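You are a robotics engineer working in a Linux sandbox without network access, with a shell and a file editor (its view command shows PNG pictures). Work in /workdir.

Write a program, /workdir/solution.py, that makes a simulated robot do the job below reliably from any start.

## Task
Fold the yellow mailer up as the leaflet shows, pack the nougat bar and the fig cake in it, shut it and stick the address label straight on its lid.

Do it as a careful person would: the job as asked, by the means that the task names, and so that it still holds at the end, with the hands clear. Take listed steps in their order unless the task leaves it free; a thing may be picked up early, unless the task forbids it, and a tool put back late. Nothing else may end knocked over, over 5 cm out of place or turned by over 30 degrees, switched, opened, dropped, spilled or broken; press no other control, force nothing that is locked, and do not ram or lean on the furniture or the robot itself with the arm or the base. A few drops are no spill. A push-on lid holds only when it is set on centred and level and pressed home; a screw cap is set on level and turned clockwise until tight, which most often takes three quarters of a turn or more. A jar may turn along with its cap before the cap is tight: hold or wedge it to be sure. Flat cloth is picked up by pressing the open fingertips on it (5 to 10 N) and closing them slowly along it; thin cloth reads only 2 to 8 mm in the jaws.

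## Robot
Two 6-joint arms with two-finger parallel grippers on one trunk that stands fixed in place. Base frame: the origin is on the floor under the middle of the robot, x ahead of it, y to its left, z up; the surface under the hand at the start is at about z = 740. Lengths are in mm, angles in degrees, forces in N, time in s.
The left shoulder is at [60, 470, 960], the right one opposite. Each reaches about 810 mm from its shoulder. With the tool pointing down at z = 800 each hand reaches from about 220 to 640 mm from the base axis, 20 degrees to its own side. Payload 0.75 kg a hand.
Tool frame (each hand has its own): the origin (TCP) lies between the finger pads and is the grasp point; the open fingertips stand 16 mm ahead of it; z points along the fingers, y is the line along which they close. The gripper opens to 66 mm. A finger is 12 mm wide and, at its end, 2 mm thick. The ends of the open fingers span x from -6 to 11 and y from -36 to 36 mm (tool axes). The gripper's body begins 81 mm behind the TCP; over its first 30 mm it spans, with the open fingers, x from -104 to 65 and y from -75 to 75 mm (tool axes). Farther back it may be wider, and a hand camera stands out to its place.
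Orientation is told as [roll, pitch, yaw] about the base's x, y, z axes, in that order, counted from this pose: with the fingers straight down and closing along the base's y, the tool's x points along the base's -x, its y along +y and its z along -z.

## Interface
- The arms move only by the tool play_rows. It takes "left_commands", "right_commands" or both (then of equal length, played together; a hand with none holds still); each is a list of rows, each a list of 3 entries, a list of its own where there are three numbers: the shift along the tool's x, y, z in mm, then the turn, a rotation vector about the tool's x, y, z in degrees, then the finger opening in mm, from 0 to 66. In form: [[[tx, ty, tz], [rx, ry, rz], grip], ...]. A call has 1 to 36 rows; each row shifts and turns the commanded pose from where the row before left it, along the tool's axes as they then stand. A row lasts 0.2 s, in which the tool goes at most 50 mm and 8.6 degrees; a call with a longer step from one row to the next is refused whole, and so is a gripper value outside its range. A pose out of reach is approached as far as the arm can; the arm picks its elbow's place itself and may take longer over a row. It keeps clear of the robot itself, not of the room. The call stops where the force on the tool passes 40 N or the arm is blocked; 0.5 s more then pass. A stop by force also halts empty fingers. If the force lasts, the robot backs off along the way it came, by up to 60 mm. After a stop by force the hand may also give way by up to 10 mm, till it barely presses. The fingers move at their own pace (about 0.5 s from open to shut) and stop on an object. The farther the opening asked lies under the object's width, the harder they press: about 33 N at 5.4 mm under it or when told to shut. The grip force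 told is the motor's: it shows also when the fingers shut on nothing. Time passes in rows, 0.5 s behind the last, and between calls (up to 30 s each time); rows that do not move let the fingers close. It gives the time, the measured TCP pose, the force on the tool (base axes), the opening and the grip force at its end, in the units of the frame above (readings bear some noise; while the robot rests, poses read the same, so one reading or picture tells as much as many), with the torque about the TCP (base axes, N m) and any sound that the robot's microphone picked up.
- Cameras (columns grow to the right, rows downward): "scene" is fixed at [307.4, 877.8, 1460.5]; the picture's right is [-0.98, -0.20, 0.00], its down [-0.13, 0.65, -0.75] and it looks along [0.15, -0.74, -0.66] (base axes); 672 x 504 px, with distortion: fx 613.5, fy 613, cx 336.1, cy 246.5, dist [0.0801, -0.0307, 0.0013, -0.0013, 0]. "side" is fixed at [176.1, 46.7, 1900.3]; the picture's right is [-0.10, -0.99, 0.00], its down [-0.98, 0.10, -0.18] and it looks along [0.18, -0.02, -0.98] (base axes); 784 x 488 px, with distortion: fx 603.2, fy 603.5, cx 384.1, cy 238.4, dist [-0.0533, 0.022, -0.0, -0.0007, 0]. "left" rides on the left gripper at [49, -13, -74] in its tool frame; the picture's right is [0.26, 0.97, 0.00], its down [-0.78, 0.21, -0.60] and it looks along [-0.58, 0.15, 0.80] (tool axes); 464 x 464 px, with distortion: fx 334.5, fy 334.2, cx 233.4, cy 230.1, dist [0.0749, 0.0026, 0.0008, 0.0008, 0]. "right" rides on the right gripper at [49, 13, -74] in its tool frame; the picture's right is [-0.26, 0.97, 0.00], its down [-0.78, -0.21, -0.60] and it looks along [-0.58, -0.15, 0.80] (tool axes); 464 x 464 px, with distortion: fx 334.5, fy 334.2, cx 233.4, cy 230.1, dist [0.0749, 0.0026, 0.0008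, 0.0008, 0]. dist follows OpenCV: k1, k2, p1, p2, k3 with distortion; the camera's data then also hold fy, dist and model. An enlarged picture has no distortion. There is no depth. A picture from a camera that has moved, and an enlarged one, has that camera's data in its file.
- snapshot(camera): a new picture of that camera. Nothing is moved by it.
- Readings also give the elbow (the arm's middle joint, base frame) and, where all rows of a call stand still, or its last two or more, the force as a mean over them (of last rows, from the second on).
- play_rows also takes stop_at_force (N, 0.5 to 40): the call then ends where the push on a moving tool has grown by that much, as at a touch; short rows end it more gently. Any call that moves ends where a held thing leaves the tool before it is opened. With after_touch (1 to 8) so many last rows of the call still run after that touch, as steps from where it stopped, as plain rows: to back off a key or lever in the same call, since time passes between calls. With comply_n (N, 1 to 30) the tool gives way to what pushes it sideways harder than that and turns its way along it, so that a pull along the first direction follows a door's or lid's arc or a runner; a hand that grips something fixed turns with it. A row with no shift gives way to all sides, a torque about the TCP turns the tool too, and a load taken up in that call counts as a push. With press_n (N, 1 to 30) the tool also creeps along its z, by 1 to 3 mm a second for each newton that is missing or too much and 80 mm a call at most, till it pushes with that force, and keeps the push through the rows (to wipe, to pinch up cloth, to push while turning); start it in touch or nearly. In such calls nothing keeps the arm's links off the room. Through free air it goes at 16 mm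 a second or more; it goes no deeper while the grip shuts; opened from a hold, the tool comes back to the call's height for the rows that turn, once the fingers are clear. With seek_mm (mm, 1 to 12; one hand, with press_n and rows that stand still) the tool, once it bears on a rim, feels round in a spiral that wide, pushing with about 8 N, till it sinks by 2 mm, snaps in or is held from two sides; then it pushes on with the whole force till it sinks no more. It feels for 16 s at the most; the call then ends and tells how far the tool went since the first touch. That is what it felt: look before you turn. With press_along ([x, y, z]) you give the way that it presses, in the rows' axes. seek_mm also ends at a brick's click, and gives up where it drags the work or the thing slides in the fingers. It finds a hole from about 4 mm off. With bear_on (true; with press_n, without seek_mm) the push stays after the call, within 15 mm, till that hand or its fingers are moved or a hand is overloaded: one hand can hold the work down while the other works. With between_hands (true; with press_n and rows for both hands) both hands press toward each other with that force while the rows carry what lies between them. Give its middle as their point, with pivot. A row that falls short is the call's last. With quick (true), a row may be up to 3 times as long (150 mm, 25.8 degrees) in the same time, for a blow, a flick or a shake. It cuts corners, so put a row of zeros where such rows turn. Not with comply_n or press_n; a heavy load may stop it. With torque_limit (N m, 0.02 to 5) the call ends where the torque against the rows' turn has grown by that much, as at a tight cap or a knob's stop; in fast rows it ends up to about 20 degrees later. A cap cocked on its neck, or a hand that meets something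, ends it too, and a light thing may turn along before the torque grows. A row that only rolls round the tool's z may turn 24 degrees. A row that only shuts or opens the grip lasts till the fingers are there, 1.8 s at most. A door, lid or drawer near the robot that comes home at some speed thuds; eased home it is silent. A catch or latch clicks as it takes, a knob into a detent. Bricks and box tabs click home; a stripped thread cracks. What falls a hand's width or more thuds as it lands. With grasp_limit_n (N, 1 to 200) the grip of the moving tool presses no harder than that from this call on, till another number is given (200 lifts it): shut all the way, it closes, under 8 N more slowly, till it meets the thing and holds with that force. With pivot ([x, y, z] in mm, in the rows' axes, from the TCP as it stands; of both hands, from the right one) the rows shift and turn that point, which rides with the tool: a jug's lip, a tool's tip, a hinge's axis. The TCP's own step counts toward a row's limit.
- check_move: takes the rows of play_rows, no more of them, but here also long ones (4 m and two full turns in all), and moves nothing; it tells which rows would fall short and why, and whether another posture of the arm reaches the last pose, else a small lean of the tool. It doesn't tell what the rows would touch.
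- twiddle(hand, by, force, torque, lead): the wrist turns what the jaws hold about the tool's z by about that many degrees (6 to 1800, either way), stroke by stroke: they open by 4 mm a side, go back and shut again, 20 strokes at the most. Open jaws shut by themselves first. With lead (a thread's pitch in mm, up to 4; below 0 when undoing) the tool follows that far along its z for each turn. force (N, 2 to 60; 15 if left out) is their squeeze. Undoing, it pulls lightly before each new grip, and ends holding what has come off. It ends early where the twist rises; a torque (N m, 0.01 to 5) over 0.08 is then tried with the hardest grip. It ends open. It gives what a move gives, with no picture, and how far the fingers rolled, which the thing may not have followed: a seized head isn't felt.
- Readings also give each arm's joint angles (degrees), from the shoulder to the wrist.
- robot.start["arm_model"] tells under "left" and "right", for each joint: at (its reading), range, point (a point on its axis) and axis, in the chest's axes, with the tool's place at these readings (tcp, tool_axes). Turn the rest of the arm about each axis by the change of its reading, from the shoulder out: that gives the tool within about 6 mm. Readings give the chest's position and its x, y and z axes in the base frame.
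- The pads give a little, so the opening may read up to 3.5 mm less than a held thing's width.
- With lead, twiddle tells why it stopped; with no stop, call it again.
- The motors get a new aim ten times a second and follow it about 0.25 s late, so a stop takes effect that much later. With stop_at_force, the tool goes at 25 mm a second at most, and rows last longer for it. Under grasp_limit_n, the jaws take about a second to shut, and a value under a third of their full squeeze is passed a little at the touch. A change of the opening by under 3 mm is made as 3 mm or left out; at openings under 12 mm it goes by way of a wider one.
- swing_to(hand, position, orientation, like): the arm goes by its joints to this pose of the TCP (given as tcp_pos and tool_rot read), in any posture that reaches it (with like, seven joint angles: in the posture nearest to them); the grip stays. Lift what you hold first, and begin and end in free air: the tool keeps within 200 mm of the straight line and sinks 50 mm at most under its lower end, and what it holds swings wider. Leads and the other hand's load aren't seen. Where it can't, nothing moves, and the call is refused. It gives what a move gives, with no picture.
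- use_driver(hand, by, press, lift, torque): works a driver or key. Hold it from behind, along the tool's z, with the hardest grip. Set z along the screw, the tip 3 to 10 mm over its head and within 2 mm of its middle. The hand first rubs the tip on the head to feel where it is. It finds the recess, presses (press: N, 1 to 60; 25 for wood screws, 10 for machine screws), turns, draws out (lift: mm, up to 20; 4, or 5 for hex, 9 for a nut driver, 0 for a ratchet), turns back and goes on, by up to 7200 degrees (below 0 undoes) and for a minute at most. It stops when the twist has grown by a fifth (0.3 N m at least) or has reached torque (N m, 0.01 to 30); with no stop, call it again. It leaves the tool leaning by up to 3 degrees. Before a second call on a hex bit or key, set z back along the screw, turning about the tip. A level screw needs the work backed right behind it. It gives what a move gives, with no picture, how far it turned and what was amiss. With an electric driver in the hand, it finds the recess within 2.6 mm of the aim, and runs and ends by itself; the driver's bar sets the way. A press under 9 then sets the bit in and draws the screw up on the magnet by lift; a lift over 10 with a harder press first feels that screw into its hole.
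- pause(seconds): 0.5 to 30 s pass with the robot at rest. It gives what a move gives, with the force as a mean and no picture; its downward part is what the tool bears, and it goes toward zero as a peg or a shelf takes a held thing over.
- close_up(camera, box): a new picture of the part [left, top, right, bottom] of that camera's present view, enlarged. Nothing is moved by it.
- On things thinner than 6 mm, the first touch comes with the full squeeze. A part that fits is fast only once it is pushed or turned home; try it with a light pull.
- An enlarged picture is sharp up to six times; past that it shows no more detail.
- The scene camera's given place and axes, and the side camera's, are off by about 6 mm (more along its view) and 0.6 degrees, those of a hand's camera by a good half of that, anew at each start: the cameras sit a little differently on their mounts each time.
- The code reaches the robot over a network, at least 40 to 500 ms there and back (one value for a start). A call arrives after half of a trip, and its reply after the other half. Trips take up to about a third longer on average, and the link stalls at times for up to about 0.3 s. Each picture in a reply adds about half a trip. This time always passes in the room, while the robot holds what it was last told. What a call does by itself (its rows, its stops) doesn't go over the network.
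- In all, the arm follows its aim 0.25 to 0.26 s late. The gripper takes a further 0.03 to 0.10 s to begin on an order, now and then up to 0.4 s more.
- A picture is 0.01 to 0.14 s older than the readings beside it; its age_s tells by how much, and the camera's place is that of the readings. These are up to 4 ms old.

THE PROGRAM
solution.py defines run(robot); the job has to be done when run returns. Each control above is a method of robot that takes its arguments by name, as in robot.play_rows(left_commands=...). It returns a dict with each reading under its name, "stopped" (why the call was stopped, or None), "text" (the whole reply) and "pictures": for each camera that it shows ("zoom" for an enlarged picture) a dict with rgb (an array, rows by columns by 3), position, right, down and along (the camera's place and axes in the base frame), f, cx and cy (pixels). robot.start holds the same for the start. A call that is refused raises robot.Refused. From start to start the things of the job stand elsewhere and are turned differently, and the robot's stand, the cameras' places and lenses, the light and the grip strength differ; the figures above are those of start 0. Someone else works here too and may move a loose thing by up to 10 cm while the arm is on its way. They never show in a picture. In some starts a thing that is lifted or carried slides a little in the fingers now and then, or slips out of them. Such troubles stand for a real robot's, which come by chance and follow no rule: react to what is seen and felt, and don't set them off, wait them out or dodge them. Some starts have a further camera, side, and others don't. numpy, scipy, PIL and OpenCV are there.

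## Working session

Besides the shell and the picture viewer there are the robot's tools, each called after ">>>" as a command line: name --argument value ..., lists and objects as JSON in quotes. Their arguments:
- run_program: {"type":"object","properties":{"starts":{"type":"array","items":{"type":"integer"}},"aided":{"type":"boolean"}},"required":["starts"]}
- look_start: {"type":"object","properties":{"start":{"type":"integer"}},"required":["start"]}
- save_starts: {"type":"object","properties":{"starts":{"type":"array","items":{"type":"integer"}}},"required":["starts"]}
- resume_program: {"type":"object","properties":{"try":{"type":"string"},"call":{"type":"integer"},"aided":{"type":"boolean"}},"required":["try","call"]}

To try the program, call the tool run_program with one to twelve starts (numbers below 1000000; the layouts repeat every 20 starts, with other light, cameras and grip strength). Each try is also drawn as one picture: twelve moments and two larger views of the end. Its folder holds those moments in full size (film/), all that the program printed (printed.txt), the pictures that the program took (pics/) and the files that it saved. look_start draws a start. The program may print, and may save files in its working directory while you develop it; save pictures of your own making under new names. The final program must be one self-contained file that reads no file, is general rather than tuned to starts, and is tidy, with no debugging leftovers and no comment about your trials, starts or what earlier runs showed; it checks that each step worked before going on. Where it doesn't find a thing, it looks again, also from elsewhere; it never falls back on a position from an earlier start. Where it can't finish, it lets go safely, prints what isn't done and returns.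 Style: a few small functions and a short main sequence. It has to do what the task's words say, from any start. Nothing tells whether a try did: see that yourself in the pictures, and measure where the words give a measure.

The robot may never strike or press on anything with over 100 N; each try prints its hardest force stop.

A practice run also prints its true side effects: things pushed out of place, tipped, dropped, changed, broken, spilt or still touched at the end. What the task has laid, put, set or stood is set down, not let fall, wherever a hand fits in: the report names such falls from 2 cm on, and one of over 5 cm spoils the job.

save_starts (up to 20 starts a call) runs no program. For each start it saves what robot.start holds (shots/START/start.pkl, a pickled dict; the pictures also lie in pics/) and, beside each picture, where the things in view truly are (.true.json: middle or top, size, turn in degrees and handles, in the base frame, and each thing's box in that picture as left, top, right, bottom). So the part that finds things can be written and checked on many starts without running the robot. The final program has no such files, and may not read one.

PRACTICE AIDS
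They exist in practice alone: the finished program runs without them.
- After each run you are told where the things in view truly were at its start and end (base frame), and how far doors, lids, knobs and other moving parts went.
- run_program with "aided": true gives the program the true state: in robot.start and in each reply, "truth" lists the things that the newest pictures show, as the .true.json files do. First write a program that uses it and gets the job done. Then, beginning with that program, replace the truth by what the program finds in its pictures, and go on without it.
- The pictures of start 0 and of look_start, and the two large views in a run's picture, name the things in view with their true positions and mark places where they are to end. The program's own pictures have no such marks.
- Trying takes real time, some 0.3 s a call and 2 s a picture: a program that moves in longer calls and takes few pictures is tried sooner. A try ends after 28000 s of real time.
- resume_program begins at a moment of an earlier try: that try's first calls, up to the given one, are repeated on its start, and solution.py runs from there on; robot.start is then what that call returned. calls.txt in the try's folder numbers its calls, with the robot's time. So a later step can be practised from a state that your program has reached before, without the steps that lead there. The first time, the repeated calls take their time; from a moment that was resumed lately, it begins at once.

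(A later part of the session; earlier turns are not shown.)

```bash
cd /workdir && cat src/f_bench.py src/g_place.py src/h_hold.py src/i_walls.py
```

```text
CELL=10
MAP_X,MAP_Y,MAP_Z=np.arange(220,800,CELL),np.arange(-480,680,CELL),TABLE+np.arange(2,280,20)
VOXELS=corners(MAP_X,MAP_Y,MAP_Z).reshape(len(MAP_X),len(MAP_Y),len(MAP_Z),3)
BLANK_MIDDLE=np.array([0,50,0])
WORK_SPACE=corners(np.arange(250,620,40),np.arange(-200,260,40),[TABLE,TABLE+100])
CALIBRATION_VIEWS=((0,-58,-60,380),(10,-58,10,340),(35,-58,35,300),(35,-108,-20,300),(-15,-58,-100,300),(40,-3,-160,300),(15,-58,170,340),(30,-58,120,260))
class Bench(Arms):
    """The arms with what they know of the table: the mailer, and the space that was seen to be empty."""
    def __init__(self,robot):
        super().__init__(robot); self.mailer=None; self.surveyed=[]; self.tries=0
        self.lens={name:Camera(picture) for name,picture in robot.start['pictures'].items()}
        for arm in self.arms.values(): arm.rest=self.rest_pose(arm)
    def rest_pose(self,arm):
        """A pose beside the work from which the hand's camera sees it and the arm hides the least from the fixed ones."""
        def hidden(M):
            cameras=[Camera(self.robot.start['pictures'][name]) for name in self.rig.fixed]
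            for camera in cameras:
                for piece in arm.body(arm.solve(M),66): camera.hide(piece)
            return -sum(camera.sample(WORK_SPACE)[1].mean() for camera in cameras)-abs(M[1,3])/4000
        places=[np.array([x,y*SIDE[arm.hand],1000]) for x in (250,330,450) for y in (310,420)]
        return min([pose(place,lean(10,np.degrees(np.arctan2(*(MIDDLE-place)[1::-1])),-90)) for place in places],key=hidden)
    def picture(self,name,points=None):
        """A new picture of a hand's camera, or a fixed camera's close-up of some points."""
        if name in HANDS:
            camera=Camera(self.robot.snapshot(camera=name)['pictures'][name]); camera.play=2.
            camera.pose=self.rig.camera(name,self.arms[name].joints())
        else:
            pixels=self.lens[name].project(points,self.rig.fixed[name]); size=self.lens[name].size
            box=np.r_[np.clip(pixels.min(0)-20,0,size-60),np.clip(pixels.max(0)+20,60,size)]
            camera=Camera(self.robot.close_up(camera=name,box=box.tolist())['pictures']['zoom']); camera.pose=self.rig.fixed[name]
        for hand,arm in self.arms.items():
            for piece in arm.body(arm.joints(),arm.width())[:6 if hand==name else None]: camera.hide(piece,3 if hand==name else 6)
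        camera.hide(corners(np.linspace(*PLATE[:,0],9),np.linspace(*PLATE[:,1],29),PLATE[:,2])); camera.name=name
        return camera
    def pictures(self,points):
        """New pictures of some points by all cameras that have them in view."""
        def sees(hand):
            return self.lens[hand].sample(points,self.rig.camera(hand,self.arms[hand].joints()))[1].mean()>.25
        return [self.picture(name,points) for name in [*self.rig.fixed,*filter(sees,HANDS)]]
    def draw_map(self,*cameras):
        """Notes as empty the space through which these and the earlier pictures show the table or the flat blank."""
        for camera in cameras: camera.rgb=cv2.blur(camera.rgb,(3,3))
        self.surveyed+=cameras; self.empty=panel_at(apply(inv(self.mailer.pose),VOXELS))>=0
        for camera in self.surveyed:
            colour,shown=camera.sample(VOXELS); eye=camera.pose[:3,3]; foot=eye+(VOXELS-eye)*((eye[2]-TABLE)/np.maximum(eye[2]-VOXELS[...,2:],1))
            on_blank=np.linalg.norm(foot-apply(self.mailer.pose,BLANK_MIDDLE),axis=-1)<260
            self.empty|=shown&(bare_table(colour,camera.rgb)|on_blank&(like_card(colour)>.6))
    def refit_rig(self):
        moved=self.rig.solve()
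        for thing in (self.mailer,*self.surveyed): thing.pose=moved@thing.pose
        self.draw_map()
    def heights(self):
        """How many levels of the map may be filled over each place."""
        return ndimage.grey_opening(np.cumprod(~self.empty,axis=2).sum(2),2)
    def things(self):
        """Points on the surface of whatever stands round the mailer."""
        filled=np.arange(len(MAP_Z))<self.heights()[...,None]; surface=filled&~ndimage.binary_erosion(filled,border_value=1)
        return VOXELS[surface&(np.indices(filled.shape).sum(0)%2==0)]+10*EZ
    def obstacles(self,arm):
        """Points on all that an arm has to keep clear of."""
        other=self.arms[HANDS[arm.hand=='left']]; pieces=other.body(other.q,other.grip)
        points=[piece+(piece[::-1]-piece)*share for piece in pieces for share in (0,.15,.3,.45)]
        if self.mailer is not None: points+=[self.mailer.points(),self.things()]
        return np.concatenate(points)
    def fit(self,cameras,doubt,or_else=()):
        """Fits the mailer to some pictures, and searches round its believed place if they don't bear it out there."""
        mailer=self.mailer; doubt=np.r_[doubt,list(mailer.doubt.values())]; fits=[Fit(cameras,Mailer(mailer.pose,mailer.angles|other),doubt) for other in ({},*or_else)]
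        fit=max(fits,key=lambda fit:fit.support()+3*(fit is fits[0]))
        if fit.score()<.7:
            fit=max(fit,Fit(cameras,Mailer(search_mailer(cameras,mailer,128,40),mailer.angles),doubt),key=Fit.score)
        rivals=[other for other in fits if other.support()>fit.support()-6 and other.differs(fit)]
        fit.sure=fit.score()>.6 and not rivals; note('   rivals',[round(other.support(),1) for other in fits],only=bool(rivals))
        return fit
    def look(self,tag='',aloft=False,by=None,or_else=(),spare=None):
        """Updates the belief about the mailer; or_else lists other angles that its creases may have taken.

        With by, it is placed as that arm's own camera has it. In doubt, a resting or spare arm looks from elsewhere.
        """
        doubt=(10,10,10,3,3,4) if aloft else (8,8,1 if by else .5,.4,.4,3); cameras=self.pictures(self.mailer.points())
        for camera in cameras:
            if by: camera.play=.2 if camera.name==by.hand else 3.
        fit=self.fit(cameras,doubt,or_else)
        for arm in self.arms.values():
            if not fit.sure and (arm.idle() or arm is spare):
                for M in arm.view_poses(self.mailer.pose[:3,3],330,0)[:1]:
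                    arm.travel(Aim(M),wait=1); fit=self.fit(self.pictures(self.mailer.points()),doubt,or_else)
                    if arm is not spare: arm.park()
        checked(self,fit,tag)
        if fit.score()<.55: raise Trouble('the mailer is not where it should be')
        seen=fit.mailer(); self.mailer.pose=seen.pose; self.mailer.angles=seen.angles
        if not aloft: self.mailer.pose=pose(seen.pose[:3,3] if by else [*seen.pose[:2,3],TABLE],Rz(yaw_of(seen.pose)))
        for name,spread in zip(NAMES[1:],fit.spread[6:]): self.mailer.doubt[name]=max(spread,min(self.mailer.doubt[name],4))
        for arm in self.arms.values():
            if arm.hold: arm.hold.renew()
    def find_blank(self):
        """Finds the flat blank, and by it where the fixed cameras truly are."""
        cameras=[self.picture(name,VOXELS[:45,15:90,0].reshape(-1,3)-[100,0,0]) for name in [*self.rig.fixed,*HANDS]]
        places=corners(np.arange(100,700,8),np.arange(-350,450,8),[TABLE])
        card=places[sum(like_card(colour)*shown for colour,shown in (camera.sample(places) for camera in cameras))>.5]
        if len(card)<300: raise Trouble('there is no flat mailer in view')
        guess=Mailer(pose(np.median(card,axis=0),np.eye(3))); guess=Mailer(search_mailer(cameras,guess,128,180))
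        self.mailer=Mailer(search_mailer(cameras[:-2],guess,48,8))
        doubt=np.r_[15,15,12,.7,.7,3,list(self.mailer.doubt.values())]
        for name in self.rig.fixed:
            camera=self.picture(name,self.mailer.points()); fit=Fit([camera],self.mailer,doubt)
            note('fixed',name,round(fit.score(),2),fit.change[:6],fit.spread[:6])
            if fit.score()>.4: self.rig.fixed[name]=camera.pose=self.mailer.pose@inv(fit.mailer().pose)@camera.pose
        for name,where in self.rig.fixed.items():
            first=Camera(self.robot.start['pictures'][name]); first.pose=where
            self.draw_map(first,self.picture(name,VOXELS[::5,::5,0].reshape(-1,3)))
    def calibrate(self,arm):
        """Shows the flat blank to a hand's camera from many postures, to learn how the arm's readings err."""
        used=0
        for view in (None,*CALIBRATION_VIEWS):
            M=arm.view_pose(apply(self.mailer.pose,BLANK_MIDDLE),arm.mirrored(lean(*view[:3])),view[3]) if view else arm.rest
            if M is None: continue
            arm.travel(Aim(M,66),wait=1); camera=self.picture(arm.hand); camera.play=.01
            doubt=np.r_[np.repeat([15,4] if used<3 else [8,2],3),list(self.mailer.doubt.values())]
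            guess=Mailer(search_mailer([camera],self.mailer,64,16)); fit=Fit([camera],guess,doubt)
            if used>2 and apart(fit.mailer().pose,self.mailer.pose)[0]>10 or fit.score()<.6:
                self.look('moved?'); fit=Fit([camera],Mailer(search_mailer([camera],self.mailer,64,16)),doubt)
            note('view',arm.hand,round(fit.score(),2),len(fit.matched),change_between(fit.mailer().pose,self.mailer.pose,self.mailer.pose[:3,3]),arm.q.round())
            if fit.score()>.6:
                self.rig.add_view(arm.hand,arm.joints(),fit,self.mailer.pose); used+=1
                camera.pose=self.mailer.pose@inv(fit.mailer().pose)@camera.pose
                if view: self.draw_map(camera)
                if used in (1,3,5): self.refit_rig()
        if used<4: raise Trouble(f'the {arm.hand} camera does not make out the mailer')
        self.refit_rig(); arm.park()
STAGE=np.array([450,10,-100])
PLACES=np.arange(275,520,10),np.arange(-120,200,10),np.arange(-180,180,10)
DRAG_SPOTS=[(side*x,y) for side in (1,-1) for x,y in ((128,0),(190,0),(120,85),(120,-85),(108,183),(45,256),(70,0),(65,90),(60,175))]
def blank_pose(place):
    """Pose of the flat blank whose middle lies at x, y and a turn."""
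    return on_table(*place)@shift(*-BLANK_MIDDLE)
def blank_place(mailer): return np.r_[apply(mailer.pose,BLANK_MIDDLE)[:2],yaw_of(mailer.pose)]
def crowding(bench):
    """For each of the places, how hard the flat blank would crowd the other things there."""
    free=bench.heights()==0; free[:3]=True
    room=CELL*(ndimage.distance_transform_edt(free)-ndimage.distance_transform_edt(~free))
    rim=MARK_PLACE[MARK_BEYOND<0][::3]-BLANK_MIDDLE; middles=corners(*PLACES[:2],[0])-[MAP_X[0],MAP_Y[0],0]; costs=[]
    for yaw in PLACES[2]:
        cells=(middles[:,None]+rim@Rz(yaw).T)[...,:2].transpose(2,0,1)/CELL
        costs.append((np.maximum(25-ndimage.map_coordinates(room,cells,order=1,mode='nearest'),0)**2).sum(1)/25)
    return np.array(costs).T.reshape([len(axis) for axis in PLACES])
def plan_drag(bench):
    """Places that lead the blank through free room to where its front wall can be raised."""
    cost=crowding(bench); grid=corners(*PLACES).reshape(*cost.shape,3); steps=corners(*[(-1,0,1)]*3).astype(int)
    goal=np.unravel_index((cost+(((grid-STAGE)/[3.5,8,3])**2).sum(-1)).argmin(),cost.shape); lengths=np.linalg.norm(steps,axis=1)
    left=np.full(cost.shape,1e6)
    for _ in range(80):
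        left[goal]=0; left=ndimage.grey_erosion(left,structure=-lengths.reshape(3,3,3),mode='wrap')+cost/20+.01; left[[0,-1]]=left[:,[0,-1]]=1e6
    left[goal]=0; here=blank_place(bench.mailer); offset=grid-here; offset[...,2]=wrap(offset[...,2])
    cell=np.unravel_index((np.linalg.norm(offset,axis=-1)+left/1e3).argmin(),cost.shape); path=[here]
    while cell!=goal and len(path)<100:
        near=(cell+steps)%cost.shape; cell=tuple(near[(left[tuple(near.T)]+lengths+1e3*(lengths==0)).argmin()])
        path.append(np.r_[grid[cell][:2],path[-1][2]+wrap(grid[cell][2]-path[-1][2])])
def drag_aim(arm,place,spot,height,force=0):
    point=apply(blank_pose(place),[*spot,height])
    return Aim(standing(point,Ry(np.interp(point[0],[260,380],[25,0]))@arm.mirrored(lean(20,-90,180))),0,-force*EZ)
def drag_spots(bench,path):
    """Two spots on the blank that the hands can follow along a path, far apart and not near the shoulders; else None."""
    things=bench.things(); places=[*path[::2],path[-1]]
    def free(arm,spot):
        poses=[drag_aim(arm,place,spot,3).pose for place in places]
        return all(arm.reaches(M) and arm.gap(arm.solve(M),0,things,0)>18 for M in poses)
    def spread(pair):
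        ways=np.array([Rz(place[2])[:2,:2]@np.subtract(*pair) for place in places])
        return min(ways[:,1].min()+100,np.linalg.norm(ways[0]),300)-abs(ways[:,0]).max()/10
    def cramped(hand,spot):
        return max(350-min(np.linalg.norm((apply(blank_pose(place),[*spot,0])-shoulder(hand))[:2]) for place in places),0)
    left,right=[[spot for spot in DRAG_SPOTS if free(arm,spot)] for arm in bench.arms.values()]
    pairs=[(a,b) for a in left for b in right if spread((a,b))>150]
    return max(pairs,key=lambda pair:spread(pair)-(2+bench.tries)*sum(map(cramped,HANDS,pair)),default=None)
def drag(bench,path):
    """Leads the flat blank along some places, or the first of them, with a fingertip of each hand."""
    while (spots:=drag_spots(bench,path)) is None:
        if len(path)<3: raise Trouble('the hands cannot get at the flat mailer')
        path=path[:-1]
    path=ndimage.uniform_filter1d(np.r_[path[:1],path,path[-1:]],3,axis=0,mode='nearest'); note('spots',spots,path[-1])
    touch=dict.fromkeys(bench.arms.values(),CARD-2)
    def aims(place,height,force=0): return {arm:drag_aim(arm,place,spot,touch[arm]+height,force) for arm,spot in zip(touch,spots)}
    for arm,aim in aims(path[0],42).items(): arm.travel(aim)
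    bench.follow(lambda how:aims(path[0],*how),[(10,0),(5,0),(0,0),(0,6)],step=16,wait=1); tr(bench,'down')
    for arm in touch: touch[arm]+=arm.at()[2,3]-arm.aim()[2,3]
    bench.follow(lambda place:aims(place,0,8),path,step=5,wait=1); tr(bench,'dragged')
    bench.follow(lambda height:aims(path[-1],height),(0,42)); bench.mailer.pose=blank_pose(path[-1]); bench.look('dragged')
def lane(bench,x,y,left=235,right=240,reach=85):
    """The y nearest to a wanted one that leaves so much room to the things on the left and on the right, about some x."""
    things=bench.things(); ys=things[np.abs(things[:,0]-x)<reach,1]
    low,high=ys[ys<-120].max(initial=-999)+right,ys[ys>120].min(initial=999)-left; note('lane',x,y,low,high)
    return np.clip(np.clip(y,low,high) if low<high else (2*low+high)/3,y-50,y+60)
def place_blank(bench):
    for _ in range(12):
        path=plan_drag(bench); way=np.abs(path-path[0]); note('plan',path[0],path[-1],len(path))
        if (way[-1]<[14,18,8]).all(): return
        drag(bench,path[np.cumprod((way<[150,150,52]).all(1))>0])
    raise Trouble('the flat mailer does not follow the fingers')
class End:
    """The mailer as one hand has it before it: that hand's end is +x, so that one set of moves serves both."""
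    def __init__(self,bench,hand):
        self.bench=bench; self.hand=hand; self.near=bench.arms[hand]; self.far=bench.arms[HANDS[hand=='left']]
        self.flip=np.diag([-SIDE[hand],1,1,1.]); self.flip_tool=np.diag([1,-SIDE[hand],1,1.])
    def other(self): return End(self.bench,self.far.hand)
    def name(self,panel): return panel if panel in PANELS else f'{self.hand} {panel}'
    def named(self,**angles): return {self.name(panel):angle for panel,angle in angles.items()}
    def __getitem__(self,panel): return self.bench.mailer.angles[self.name(panel)]
    def __setitem__(self,panel,angle): self.bench.mailer.bend(self.name(panel),angle)
    def panel(self,panel): return self.flip@panel_poses(self.bench.mailer.angles)[self.name(panel)]@self.flip
    def local(self,M): return inv(self.bench.mailer.pose@self.flip)@M@self.flip_tool
    def aim(self,M,grip=None,force=NO_FORCE):
        """The aim in the base frame for a tool pose and a force in this end's frame."""
        frame=self.bench.mailer.pose@self.flip; return Aim(frame@M@self.flip_tool,grip,frame[:3,:3]@force)
class Hold:
    """A hand's pinch on one panel of the mailer."""
    def __init__(self,end,panel,grasp=None):
        self.end=end; self.panel=panel; self.grasp=grasp; end.near.hold=self
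        if grasp is None: self.renew()
    def renew(self): self.grasp=inv(self.end.panel(self.panel))@self.end.local(self.end.near.aim())
    def pose(self): return self.end.aim(self.end.panel(self.panel)@self.grasp).pose
def pinch(x,y,heading,camera_side):
    """Tool pose that takes the flat blank by its faces at x, y."""
    return tip([x,y,CARD/2],axes(Rz(heading)@EX,x=camera_side*Rz(heading)@EY))
def shut_on(end,panel,grasp=None):
    """Shuts the fingers on a panel, and makes sure by their opening that they have it."""
    arm=end.near; least,most=(6,12) if panel=='outer' else (1,4.5); arm.set_grip(0); tr(end.bench,'pinched '+panel)
    if not least<arm.width()<most: raise Trouble(f'the {arm.hand} hand missed the {panel} panel')
    Hold(end,panel,grasp)
def take(end,panel,grasp):
    """Goes to a panel along the fingers and pinches it. The grasp is the tool's pose on the flat blank."""
    arm=end.near; around=end.aim(end.panel(panel)@grasp,30)
    arm.travel(Aim(around.pose@shift(0,0,-72),30)); arm.go(around,step=15); arm.settle(); shut_on(end,panel,grasp)
def let_go(arm,width=26,distance=70):
    arm.hold=None; arm.unload(); arm.set_grip(width); arm.back_off(distance)
def carry(bench,where=None,press=3,step=12,turn=4,wait=0,along=dict,**angles):
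    """Moves the mailer to a pose and its creases to some angles; the hands that pinch it go along."""
    mailer=bench.mailer; start=mailer.pose; where=start if where is None else where
    holders=[arm for arm in bench.arms.values() if arm.hold]; bends={name:(mailer.angles[name],angle) for name,angle in angles.items()}
    distance,angle=apart(start,where); count=int(max(distance/step,(angle+max([abs(b-a) for a,b in bends.values()],default=0))/turn))+1
    def aims(share):
        mailer.pose=blend(start,where,share)
        for name,(a,b) in bends.items(): mailer.bend(name,a+(b-a)*share)
        return {arm:Aim(arm.hold.pose(),0,-press*EZ) for arm in holders}|along()
    bench.follow(aims,np.arange(1,count+1)/count,wait=wait)
    for arm in holders:
        if arm.width()<.8: arm.hold=None; raise Trouble(f'the mailer slipped out of the {arm.hand} hand')
def polar(radius,angle,beside=0): return Ry(-angle)@[radius,0,-beside]
def raise_front(end):
    """One hand lifts the blank's front edge, rolls a fingertip under it, pushes the wall up and pinches it.

    The other hand holds the blank down: behind the back crease while the edge hangs by friction, then on the base.
    """
    bench=end.bench; lifter,holder=end.near,end.far; place_blank(bench); front=pose([30,-59,CARD/2],Rz(-90))
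    def hold(height,force=NO_FORCE,rock=9):
        return end.aim(finger([24,70,height],Rz(12)@Rx(-rock)@lean(40,0,90),66,EY),66,force)
    def corner(point,tilt,skew,yaw,width,force):
        R=Rz(yaw)@Ry(tilt)@axes(-EZ,y=EX)@Ry(skew); return end.aim(front@pose(point-R@[-3,width/2,14.5],R),width,front[:3,:3]@force)
    def stand(height,force=NO_FORCE): return corner(np.array([64.5,0,height-CARD/2]),5,2,-8,30,force)
    def arc(key):
        angle,radius,inward,upward,*posture,rock=key; end['front']=angle
        return {lifter:corner(polar(radius,angle,CARD/2),*posture,polar(-inward,angle,-upward)),holder:hold(5,-(2+.5*inward)*EY-17*EZ,rock)}
    def move(*keys): bench.follow(arc,keys,step=8,turn=4); tr(bench,'front %d'%keys[-1][0],TRUTH.get('back'),TRUTH.get('@front',{}).get('centre'))
    def check_edge():
        if lifter.squeeze()<2.5: raise Trouble('the edge of the front wall slipped off the finger')
    holder.travel(hold(37)); lifter.travel(stand(35),wait=1); bench.look('edge',by=lifter)
    bench.go({holder:hold(12),lifter:stand(8)}); holder.settle(2); lifter.settle(2)
    bench.go({holder:[hold(5),hold(5,-9*EZ)],lifter:[stand(0),stand(0,-7*EZ)]},step=4); tr(bench,'stand')
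    bench.mailer.pose=bench.mailer.pose@shift(0,-9,0); holder.go(hold(5,-4*EY-9*EZ),step=3,wait=1); bench.mailer.pose=bench.mailer.pose@shift(0,4.5,0); tr(bench,'met')
    move((0,60,6,-6,5,2,-8,30,9),(0,60,11,-5,5,2,-8,30,9),(0,60,15,-4,5,2,-8,30,9))
    move((0,60,15,-1,5,2,-8,30,9),(4,60,15,1,5,2,-8,30,9),(13,60,15,1,5,2,-8,30,9)); check_edge()
    move((13,60,15,1,5,-20,-8,30,9),(13,60,15,1,18,-20,13,30,9)); check_edge()
    move((20,59.5,13,3,25,-20,13,30,8),(26,59.5,10,6,26,-20,13,30,3))
    move(*[(*key,7,26,-20,13,30,-1) for key in ((32,59,8),(40,58,6),(50,56,5))],(60,52,4,7,24,-17,6,30,-1),(72,45,0,7,18,-15,0,30,-1))
    bench.look('pushed',or_else=[{'front':0}])
    if end['front']<45: raise Trouble('the front wall slipped off the finger')
    move(*[(72,radius,0,6,18,-15,0,width,-1) for radius,width in ((43,20),(36,12),(36,6),(36,2.8))])
    shut_on(end,'front'); holder.go(hold(15)); holder.back_off(130); holder.park(); bench.look('front held')
def crease_front(end):
    """Bends the front wall far enough over to make it stay up."""
    bench=end.bench; carry(bench,front=90,press=7); carry(bench,on_table(330,lane(bench,330,45),-88),front=100)
    carry(bench,front=144,press=8,wait=1); tr(bench,'over'); carry(bench,front=95); bench.look('creased')
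def sloped(x,y,height,slope,roll):
    """Pose of the blank lifted at its front, with its far end on the table."""
    return on_table(x,y,-90)@about([-62,0,0],Ry(-roll))@shift(0,0,height)@about([0,59,0],Rx(-slope))
BACK_GRASP=pinch(80,89,214,1)
def hand_over(end,y):
    """The other hand holds the blank up by its front wall, so that this one can take the back wall."""
    bench=end.bench; arm=end.near
    for slope,x,aside in ((8,345,10),(16,340,5),(25,330,-10),(37,305,-31)):
        carry(bench,sloped(x,y+aside,225.5*cos_sin(slope)[1],slope,slope*.4),0,20,6,front=np.interp(slope,[0,37],[90,58]))
    tr(bench,'tipped'); bench.mailer.pose=end.far.at()@inv(end.far.aim())@bench.mailer.pose
    end['back']=15; around=shift(0,0,-6)@end.panel('back')@BACK_GRASP
    arm.travel(end.aim(shift(0,0,30)@around@shift(0,0,-80),60))
    arm.go(end.aim(around@shift(0,0,-70)),end.aim(around),step=15); arm.settle(); tr(bench,'around')
    arm.go(end.aim(end.panel('back')@BACK_GRASP,0)); shut_on(end,'back',BACK_GRASP)
    carry(bench,sloped(335,y,85,15,5),0,front=75,back=45); tr(bench,'half')
def raise_back(end):
    bench=end.bench; y=lane(bench,410,20,right=265,reach=120)
    if end['back']<45: hand_over(end,y)
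    else: take(end,'back',BACK_GRASP)
    carry(bench,on_table(390,y+10,-90),front=92,back=80); tr(bench,'down')
    let_go(end.far,24,60); end.far.park(); carry(bench,back=108,press=8,wait=1); tr(bench,'over'); carry(bench,back=91)
    carry(bench,on_table(455,lane(bench,465,30,left=255),-90)); carry(bench,press=12,wait=1); bench.look('walls')
```

```bash
cd /workdir && cat src/j_sides.py src/k_lid.py src/l_goods.py
```

```text
def fold_ear(end,wall,farthest):
    """Pushes the ear of the front or back wall in, and beyond, so that it stays there."""
    bench=end.bench; arm=end.near; ear=wall+' ear'; sign=1 if wall=='back' else -1; slant=cos_sin(end[wall])[0]
    def aims(angle):
        end[ear]=np.clip(angle,0,178); by=lambda *values:np.interp(angle,[0,60,90,160],values); height=by(21,22,23,23)
        R=Rz(sign*by(5,-2,-6,-18 if wall=='back' else -9))@Ry(by(52,55,58,62))@axes(-EZ,x=EX)
        point=[95,59-CARD/2+height*slant,height]+Rz(-angle)@[by(42,41,40,37),by(10,5,5,4),0]
        return {arm:end.aim(tip(point*[1,sign,1],R),0)}
    before=end[ear]; start=aims(min(before,60)-18)[arm].pose; end[ear]=before
    arm.travel(Aim(shift(0,0,75)@start@shift(0,0,-35),0)); arm.go(Aim(shift(0,0,20)@start@shift(0,0,-15)),Aim(start),step=15)
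    bench.follow(aims,np.ravel(between([[min(before,60)-18],[farthest]],8)),wait=1); tr(bench,'ear in')
    bench.follow(aims,np.ravel(between([[farthest],[72]],6))); end[ear]=80; arm.back_off(30); arm.rise(60)
    bench.look(ear,or_else=[end.named(**{ear:0})],spare=arm)
def under_side(end):
    """Gets a finger under the side's flaps while the other hand tips the mailer, and keeps it under their edge as it is set down."""
    bench=end.bench; arm=end.near; flat=bench.mailer.pose; frame=flat@end.flip; by_back_wall=end.far.hold.panel=='back'
    if by_back_wall: y,height,tipped=24,16,flat@about([0,-59,0],Rx(36))
    else: y,height,tipped=0,72,shift(0,0,52)@frame@about([-100,0,0],Ry(-12))@end.flip
    def at(x,z): return Aim(frame@tip([x,y,z],Ry(42)@axes(-EZ,x=-EY))@end.flip_tool,0)
    def under_edge():
        x,_,z=apply(inv(frame)@bench.mailer.pose@end.flip,[98,y*1.5,0]); return {arm:at(x+np.sqrt(121**2-(height+30-z)**2)-12,height)}
    arm.travel(at(255,height+60)); carry(bench,tipped,2,wait=1,**{'back':76} if by_back_wall else {}); tr(bench,'tipped')
    arm.go(at(234,height),under_edge()[arm],step=12); tr(bench,'at edge')
    carry(bench,flat,10,step=8,along=under_edge,**{'back':80} if by_back_wall else {}); tr(bench,'lowered')
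    return [(8,2,2,35,y,42,0,0,0,0),(30,4,4,24,y-10,42,0,0,0,0)] if by_back_wall else [(50,5,5,22,y,42,0,0,0,0)]
def lean_back_wall(bench,angle):
    """Keeps a held back wall a little short of upright: leaning in, it would get under the side wall's top."""
    if any(arm.hold and arm.hold.panel=='back' for arm in bench.arms.values()): carry(bench,press=12,back=angle)
def roll_side(end):
    """Raises the outer wall and rolls the inner one over the ears, with one finger holding the front wall upright.

    A key gives the three creases' angles; where the finger is on the inner wall; the hand's leans, turn and opening; and its push.
    """
    bench=end.bench; arm=end.near; slip=0; front_is_loose=end.far.hold.panel=='back'; sprung=end['top'],end['inner']
    def aims(key):
        end['outer'],top,inner,radius,y,outward,forward,yaw,width,force=key; end['top'],end['inner']=np.maximum((top,inner),sprung)
        flap=end.panel('inner'); R=Ry(outward)@Rx(forward)@Rz(-yaw)@axes(-EZ,x=-EY); force=max(force,6*(end['top']>top+15))
        return {arm:end.aim(tip(apply(flap,[164+radius,y+slip,-1.5]),R,-width/2),width,force*flap[:3,2])}
    def spanning(top,inner,radius,y,reach,height,force):
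        """The key at which the second finger is so far in front of the first, and at this height."""
        top_now,inner_now=np.maximum((top,inner),sprung); drop=61.6+6.8*cos_sin(top_now)[0]+radius*cos_sin(top_now+inner_now)[0]-height
        return 90,top,inner,radius,y,4,np.degrees(np.arctan2(drop,reach)),-92,min(np.hypot(drop,reach),66),force
    def move(tag,*more,wait=1):
        keys.extend(more); bench.follow(aims,between(keys,[5,6,6,4,6,6,6,7,6,4]),wait=wait); del keys[:-1]; tr(bench,tag)
    if end['outer']<25: keys=under_side(end)
    else:
        keys=[(end['outer']-15,*sprung,20,-6,48,0,0,0,0)]; start=aims(keys[0])[arm]
        arm.travel(Aim(shift(0,0,30)@start.pose@shift(0,0,-40),0)); arm.go(start,step=15)
    move('half',(60,8,6,17,-6,48,0,0,0,0)); bench.look('half',or_else=[end.named(outer=0,top=0,inner=0)])
    if end['outer']<40: raise Trouble('the side flaps slipped off the finger')
    if front_is_loose: lean_back_wall(bench,85); bench.look('wall')
    move('up',(78,16,8,19,-38,30,8,-30,0,0),(90,34,10,19,-41,6,8,-92,0,3))
    for ear in ('front ear','back ear'): bench.mailer.bend(end.name(ear),90,2)
    bench.look('up')
    move('open',spanning(38,10,18,-41,66,68,3),wait=3); move('over',spanning(42,10,18,-40,54,39,3)); end['front']=88
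    move('upright',spanning(54,12,17,-34,29,46.5,3))
    for tried in range(3*front_is_loose):
        bench.look('upright',or_else=[{'front':55}]); miss=87.5-end['front']; lean_back_wall(bench,86.5)
        if miss>16: raise Trouble('the finger missed the front wall')
        if abs(miss)<2.4 or tried==2: break
        slip+=miss; move('again',keys[0]); end['front']=87
    move('flat',spanning(88,12,16,-34,28.8,41.3,7)); move('locked',spanning(98,18,18,-34,29.2,40,10)); slip=0
    move('swung',spanning(98,20,20,-34,54,37,8),(90,98,22,20,-32,4,12,-140,56,8),(90,98,24,20,-30,10,10,-180,45,7)); bench.look('swung'); lean_back_wall(bench,86)
    move('deep',(90,92,40,32,-30,8,8,-180,52,3),(90,90,50,45,-30,6,6,-180,52,2)); move('rolled',(90,88,72,46,-28,3,4,-180,27,1)); move('home',(90,88,82,46,-26,0,2,-180,17,0))
def seat_tabs(end):
    """Clamps the rolled wall and rocks the hand, bearing down more each time, till the tabs click into the base."""
    bench=end.bench; arm=end.near; bench.heard=''
    def rock(tilt,x=95,force=0,width=0):
        arm.go(end.aim(tip([x,-26,17],Ry(tilt)@Rx(2)@axes(-EZ,x=EY)),width,-force*EZ),turn=2,wait=1); tr(bench,'rock %d %d'%(tilt,force),tabs(end))
    for tilt in (3,6,9,12): rock(tilt,90+tilt/3)
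    for force in (3,6,9,12,12,12):
        rock(0,force=force); rock(-7,force=force)
        if 'click' in bench.heard: break
        rock(0); arm.set_grip(12.5); rock(6,width=12.5); bench.look('tabs'); lean_back_wall(bench,85); arm.set_grip(0)
    else: raise Trouble(f'the tabs of the {end.hand} wall do not click')
    end['top']=end['inner']=90; arm.unload(); arm.set_grip(30); arm.back_off(70); bench.look('rolled')
def press_top(end):
    """Presses the rolled wall down, so that its tabs go home."""
    def at(height,force=0): return end.aim(tip([92,-15,height],axes(-EZ,x=EY)),0,-force*EZ)
    arm=end.near; arm.go(at(75),at(68)); arm.settle(); arm.go(at(62),at(62,18),step=4,wait=1); tr(end.bench,'pressed'); arm.go(at(62),at(100))
    for panel in ('outer','top','inner','front ear','back ear','front','back'): end.bench.mailer.bend(end.name(panel),90,.5 if ' ' in end.name(panel) else 1.5)
def take_side(end):
    """This hand takes hold of its finished side wall, and the other one lets go."""
    take(end,'outer',inv(end.panel('outer'))@tip([94.8,-20,18],Rx(6)@axes(-EZ,x=EY)))
    if end.far.hold: let_go(end.far,30,25); end.far.rise(60); end.far.back_off(45); end.far.park()
    end.bench.look('holds side')
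def slide_to(bench,x,y):
    for arm in bench.arms.values():
        if not arm.hold: arm.park()
    carry(bench,on_table(x,y,-90)); carry(bench,press=12,wait=1); bench.look('slid')
def fold_wing(end):
    """Pushes a wing of the lid round with one finger and squeezes it flat with the other behind the lid.

    The mailer gives way to the push; the readings of the hand that holds it tell how far.
    """
    bench=end.bench; arm=end.near; R=Ry(68)@axes(-EZ,x=EX); lid=end['lid']; in_hand=inv(end.far.at())@bench.mailer.pose
    def aim(angle,force=0):
        end['wing']=max(angle,0); end['lid']=lid+np.interp(angle,[0,25,90],[0,6,0]); by=lambda *values:np.interp(angle,[0,40,90,135],values)
        point=apply(end.panel('lid'),[87,158,CARD/2])+Rz(-angle)@[by(34,33,31,30),by(6,4,3,1.5),0]; width=np.clip(64-point[1],8,66) if angle>30 else 20
        return end.aim(finger(point,R,width,-EY),width,Rz(-angle)@EY*-force*by(0,1,1,.5))
    start=aim(-20); arm.travel(Aim(shift(0,0,40)@start.pose@shift(0,0,-50),start.grip)); arm.go(start,aim(-4),step=15)
    for angle in range(8,173,12):
        arm.go(aim(angle,6)); arm.trim(); held=end.far.at()@in_hand; bench.mailer.pose=on_table(*held[:2,3],yaw_of(held))
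        tr(bench,'wing %d'%angle,held[:2,3],round(yaw_of(held)),TRUTH.get('yellow mailer',{}).get('yaw'))
    arm.bias=np.zeros(6); arm.set_grip(0); tr(bench,'wing flat')
    arm.go(*[aim(angle) for angle in range(164,70,-8)]); end['wing']=95; arm.back_off(50); bench.look('wing',or_else=[end.named(wing=20)],spare=arm)
    if end['wing']<84: raise Trouble(f'the {end.hand} wing does not stay folded')
def leave_side(end):
    arm=end.near
    if arm.hold: let_go(arm,24); arm.go(end.aim(shift(90,-30,30)@end.local(arm.aim())))
    arm.park()
def check_pin(arm):
    if arm.at()[2,3]<arm.aim()[2,3]-9: raise Trouble(f'the {arm.hand} hand slipped off the side wall')
def pin_down(end):
    """This hand holds the mailer down with the flanks of its open fingers on the wall's top, clear of the lid."""
    def at(x,height,force=0): return end.aim(tip([x,-14,height+5],Ry(75)@axes(-EZ,x=EX)),46,-force*EZ)
    arm=end.near; arm.travel(at(150,90),wait=1); end.bench.look('pin',by=arm); x=92-end.bench.tries%3
    arm.go(at(x+4,76),at(x,68)); arm.settle(); arm.go(at(x,62),at(x,62,15),step=4,wait=1); tr(end.bench,'pinned'); check_pin(arm)
def crease_tuck(end):
    """Bends the tuck flap over, with the lid wide open."""
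    bench=end.bench; arm=end.near; take(end,'tuck',pinch(71,255,172,-1))
    carry(bench,press=0,turn=6,wait=1,tuck=104,lid=0); tr(bench,'creased'); carry(bench,press=0,turn=6,tuck=62)
    let_go(arm,16,90); end['tuck']=52; bench.look('tuck',or_else=[{'tuck':20},{'lid':25}]); check_pin(end.far)
    if end['tuck']<38: raise Trouble('the tuck flap does not stay folded')
def on_lid(end,angle,force):
    """The aim with a fingertip pressing on the lid at an angle."""
    end['lid']=angle; return end.aim(finger(apply(end.panel('lid'),[0,196,-1]),Rx(20)@Ry(15)@axes(-EZ,x=EX),66,EY),66,-force*EZ)
def tuck_in(end):
    """Brings the lid down with a finger on each side of the tuck's crease, so that the tuck goes in behind the front wall."""
    bench=end.bench; arm=end.near
    def straddle(key):
        end['lid'],end['tuck'],radius,tilt,standoff,force,slack=key; lid=end.panel('lid')
        point=apply(end.panel('tuck'),[0,232.5+radius,-1-standoff]); width=(apply(lid,-EZ)-point)@lid[:3,2]/(Rx(tilt)@EY@lid[:3,2])
        width=np.clip(width+slack,1.8*slack,66)
        return end.aim(finger(point,Rx(tilt)@Ry(15)@axes(-EZ,x=EX),width,-EY),width,-force*lid[:3,1])
    keys=[(end['lid'],end['tuck'],33,5,15,0,25),(end['lid'],end['tuck'],33,5,0,0,20),(18,78,33,5,0,4,10),(42,103,33,5,0,5,0),(55,110,33,14,0,5,0),(64,110,32,20,0,5,0),(72,106,30,24,0,5,0)]
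    keys=[(max(key[0],min(end['lid'],55)),max(key[1],end['tuck']),*key[2:]) for key in keys]
    start=straddle(keys[0]); arm.travel(end.aim(shift(150,0,30)@end.local(start.pose),start.grip)); arm.go(Aim(shift(0,0,25)@start.pose),start)
    for key in between(keys,[5,9,9,9,30,9,8]): arm.go(straddle(key)); arm.trim(); tr(bench,'lid %d %d'%tuple(key[:2]))
    arm.bias=np.zeros(6); arm.go(on_lid(end,72,4),wait=1); end['tuck']=102
    end.far.unload(); end.far.rise(12); end.far.back_off(50); end.far.park(); bench.look('opened',or_else=[{'tuck':55}])
    if end['tuck']<75: raise Trouble('the tuck flap went down outside the front wall')
def shut_lid(end):
    bench=end.bench; arm=end.near
    if end['lid']<66 or end['tuck']<85: pin_down(end.other()); crease_tuck(end); tuck_in(end)
    else: arm.travel(Aim(shift(0,0,40)@on_lid(end,70,0).pose,66))
    arm.go(*[on_lid(end,angle,8) for angle in range(75,91,3)],on_lid(end,90,15),wait=1); tr(bench,'shut'); arm.rise(70); end['tuck']=90
    arm.park(); bench.look('shut',or_else=[{'lid':72,'tuck':102},{'lid':55,'tuck':60},{'lid':30,'tuck':60}])
    if end['lid']<78: raise Trouble('the lid does not stay shut')
class Thing(NamedTuple):
    """Something loose: its size, the height of its top, its colour and the hand on whose side it lies."""
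    name:str
    size:tuple
    top:float
    likeness:object
    hand:str
CAKE=Thing('fig cake',(100,50,18),TABLE+18,like_purple,'left')
NOUGAT=Thing('nougat bar',(135,45,17),TABLE+17,like_cream,'left')
LABEL=Thing('address label',(76,50,0),TABLE+75.5,like_paper,'right')
SURE=.65
def spot(bench,thing,cameras,guess,reach,turn=90):
    rating,where=find_block(cameras,thing.size,thing.likeness,guess,reach,turn); spotted(thing,cameras,rating,where); return rating,where
def seek(bench,thing):
    """Pose of a thing's top, as the fixed cameras show it or else the hand's camera from one place after another."""
    arm=bench.arms[thing.hand]; middle=pose([400,400*SIDE[arm.hand],thing.top],np.eye(3)); area=apply(middle,corners((-240,240),(-240,240),[0]))
    rating,where=spot(bench,thing,[bench.picture(name,area) for name in bench.rig.fixed],middle,240)
    for target in [where[:3,3],*apply(middle,corners((-90,90),(-130,0,130),[0]))]:
        if rating>SURE: break
        for M in arm.view_poses(target,330,0)[:1]:
            arm.travel(Aim(M,66),wait=1); rating,where=spot(bench,thing,[bench.picture(arm.hand)],middle,240)
    if rating<=SURE: raise Trouble(f'the {thing.name} is nowhere to be seen')
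    bench.empty|=(np.linalg.norm(VOXELS[...,:2]-where[:2,3],axis=-1)<95)&(VOXELS[...,2]>thing.top)
    return where
def map_feeder(bench):
    """Marks the feeder behind the label as solid: its dark sides mirror the table, and so may pass for empty space."""
    local=apply(inv(label_pose(seek(bench,LABEL))),VOXELS)
    bench.empty&=~((np.abs(local[...,:2]-[0,57])<60).all(-1)&(local[...,2]<0))
def sight(bench,thing):
    """Pose of a thing's top as the hand's camera has it from close by."""
    arm=bench.arms[thing.hand]; where=seek(bench,thing)
    for M in arm.view_poses(where[:3,3],240,0)[:2]+arm.view_poses(where[:3,3],330,10)[:1]:
        arm.travel(Aim(M,66),wait=1); rating,seen=spot(bench,thing,[bench.picture(arm.hand)],where,120)
        if rating>SURE: return seen
    raise Trouble(f'the {thing.name} is no longer where it was')
def roomiest(arm,choices):
    """From the first list of poses of which the arm reaches any, one with room to spare; else None."""
    obstacles=arm.bench.obstacles(arm)
    for poses in choices:
        reached=[M for M in poses if arm.reaches(M) and arm.reaches(shift(0,0,70)@M)]
        if reached: return max(reached,key=lambda M:min(arm.gap(arm.solve(shift(0,0,40)@M),66,obstacles,0),30)-abs(arm.solve(M)[5])/100)
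def rake(arm,thing,where):
    """Draws a food that lies too near the robot out on to the table, with the fingertips behind it."""
    behind=apply(where,corners(*np.outer(thing.size[:2],(-.5,.5)),[0]))[:,0].min()-12; R=Ry(38)@axes(-EZ,y=EY)
    def at(x,height): return Aim(tip([x,where[1,3],TABLE+height],R),40)
    if behind>260 or not arm.reaches(at(behind,8).pose): raise Trouble(f'the {thing.name} is out of reach')
    arm.travel(at(behind+15,70)); arm.go(at(behind,35),step=12); arm.settle(); arm.go(at(behind,8),at(behind+55,8),at(behind+45,12),at(behind+50,70),step=8)
def check_grip(arm,thing):
    if abs(arm.width()-thing.size[1]+1)>5: raise Trouble(f'the {thing.name} is not in the fingers')
def pick_up(bench,thing,depth):
    """Takes a food by its long sides, softly."""
    arm=bench.arms[thing.hand]; where=sight(bench,thing)
    for _ in range(3):
        grasp=roomiest(arm,[[where@tip([0,0,-depth],Rz(skew)@axes(-EZ,y=side*EY)) for side in (1,-1)] for skew in (0,7,-7)])
        if grasp is None: rake(arm,thing,where)
        else:
            arm.travel(Aim(shift(0,0,50)@grasp,66)); arm.settle(2); rating,seen=spot(bench,thing,[bench.picture(arm.hand)],where,16,10)
            if rating>.5 and apart(seen,where)[0]<12: break
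        where=sight(bench,thing)
    else: raise Trouble(f'the {thing.name} does not stay where it is')
    grasp=seen@inv(where)@grasp; arm.go(Aim(shift(0,0,depth+8)@grasp),step=12); arm.settle(); arm.go(Aim(grasp),step=6); arm.settle(4); tr(bench,'around')
    arm.picked_at=grasp; arm.set_grip(0,rows=9,grasp_limit_n=4); tr(bench,'gripped'); check_grip(arm,thing); arm.go(Aim(shift(0,0,85)@grasp),step=15); check_grip(arm,thing)
def pack(bench,thing,depth,y,height,tilt):
    """Lays a food in the mailer. The hand leans as far as it needs to pass between the front wall and the lid."""
    arm=bench.arms[thing.hand]; pick_up(bench,thing,depth)
    def place(side,offset=(0,0,0),lean_by=tilt):
        return bench.mailer.pose@shift(*offset)@pose([0,y,height],Rx(lean_by))@tip([0,0,thing.size[2]/2-depth],axes(-EZ,x=side*EX))
    side=1 if arm.reaches(place(1)) and arm.reaches(place(1,(0,-60,75))) else -1
    arm.travel(Aim(place(side,(0,-70,80)))); arm.settle(2); check_grip(arm,thing); bench.look('packing')
    arm.go(Aim(place(side,(0,-20,62),max(tilt,0))),Aim(place(side,(0,min(-tilt/4,-2),25),max(tilt,0))),step=12); arm.settle(2); tr(bench,'above')
    arm.go(Aim(place(side)),step=6); arm.settle(2); tr(bench,'low'); check_grip(arm,thing)
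    arm.set_grip(thing.size[1]+5+max(tilt,0)/3,grasp_limit_n=200); arm.picked_at=None; tr(bench,'let go')
    arm.go(Aim(place(side,(0,-max(tilt,0)/3,20),max(tilt,0))),Aim(place(side,(0,-50,95),max(tilt,0))),step=12); arm.park(); bench.look('packed'); note(TRUTH.get(thing.name),TRUTH.get('yellow mailer'))
```

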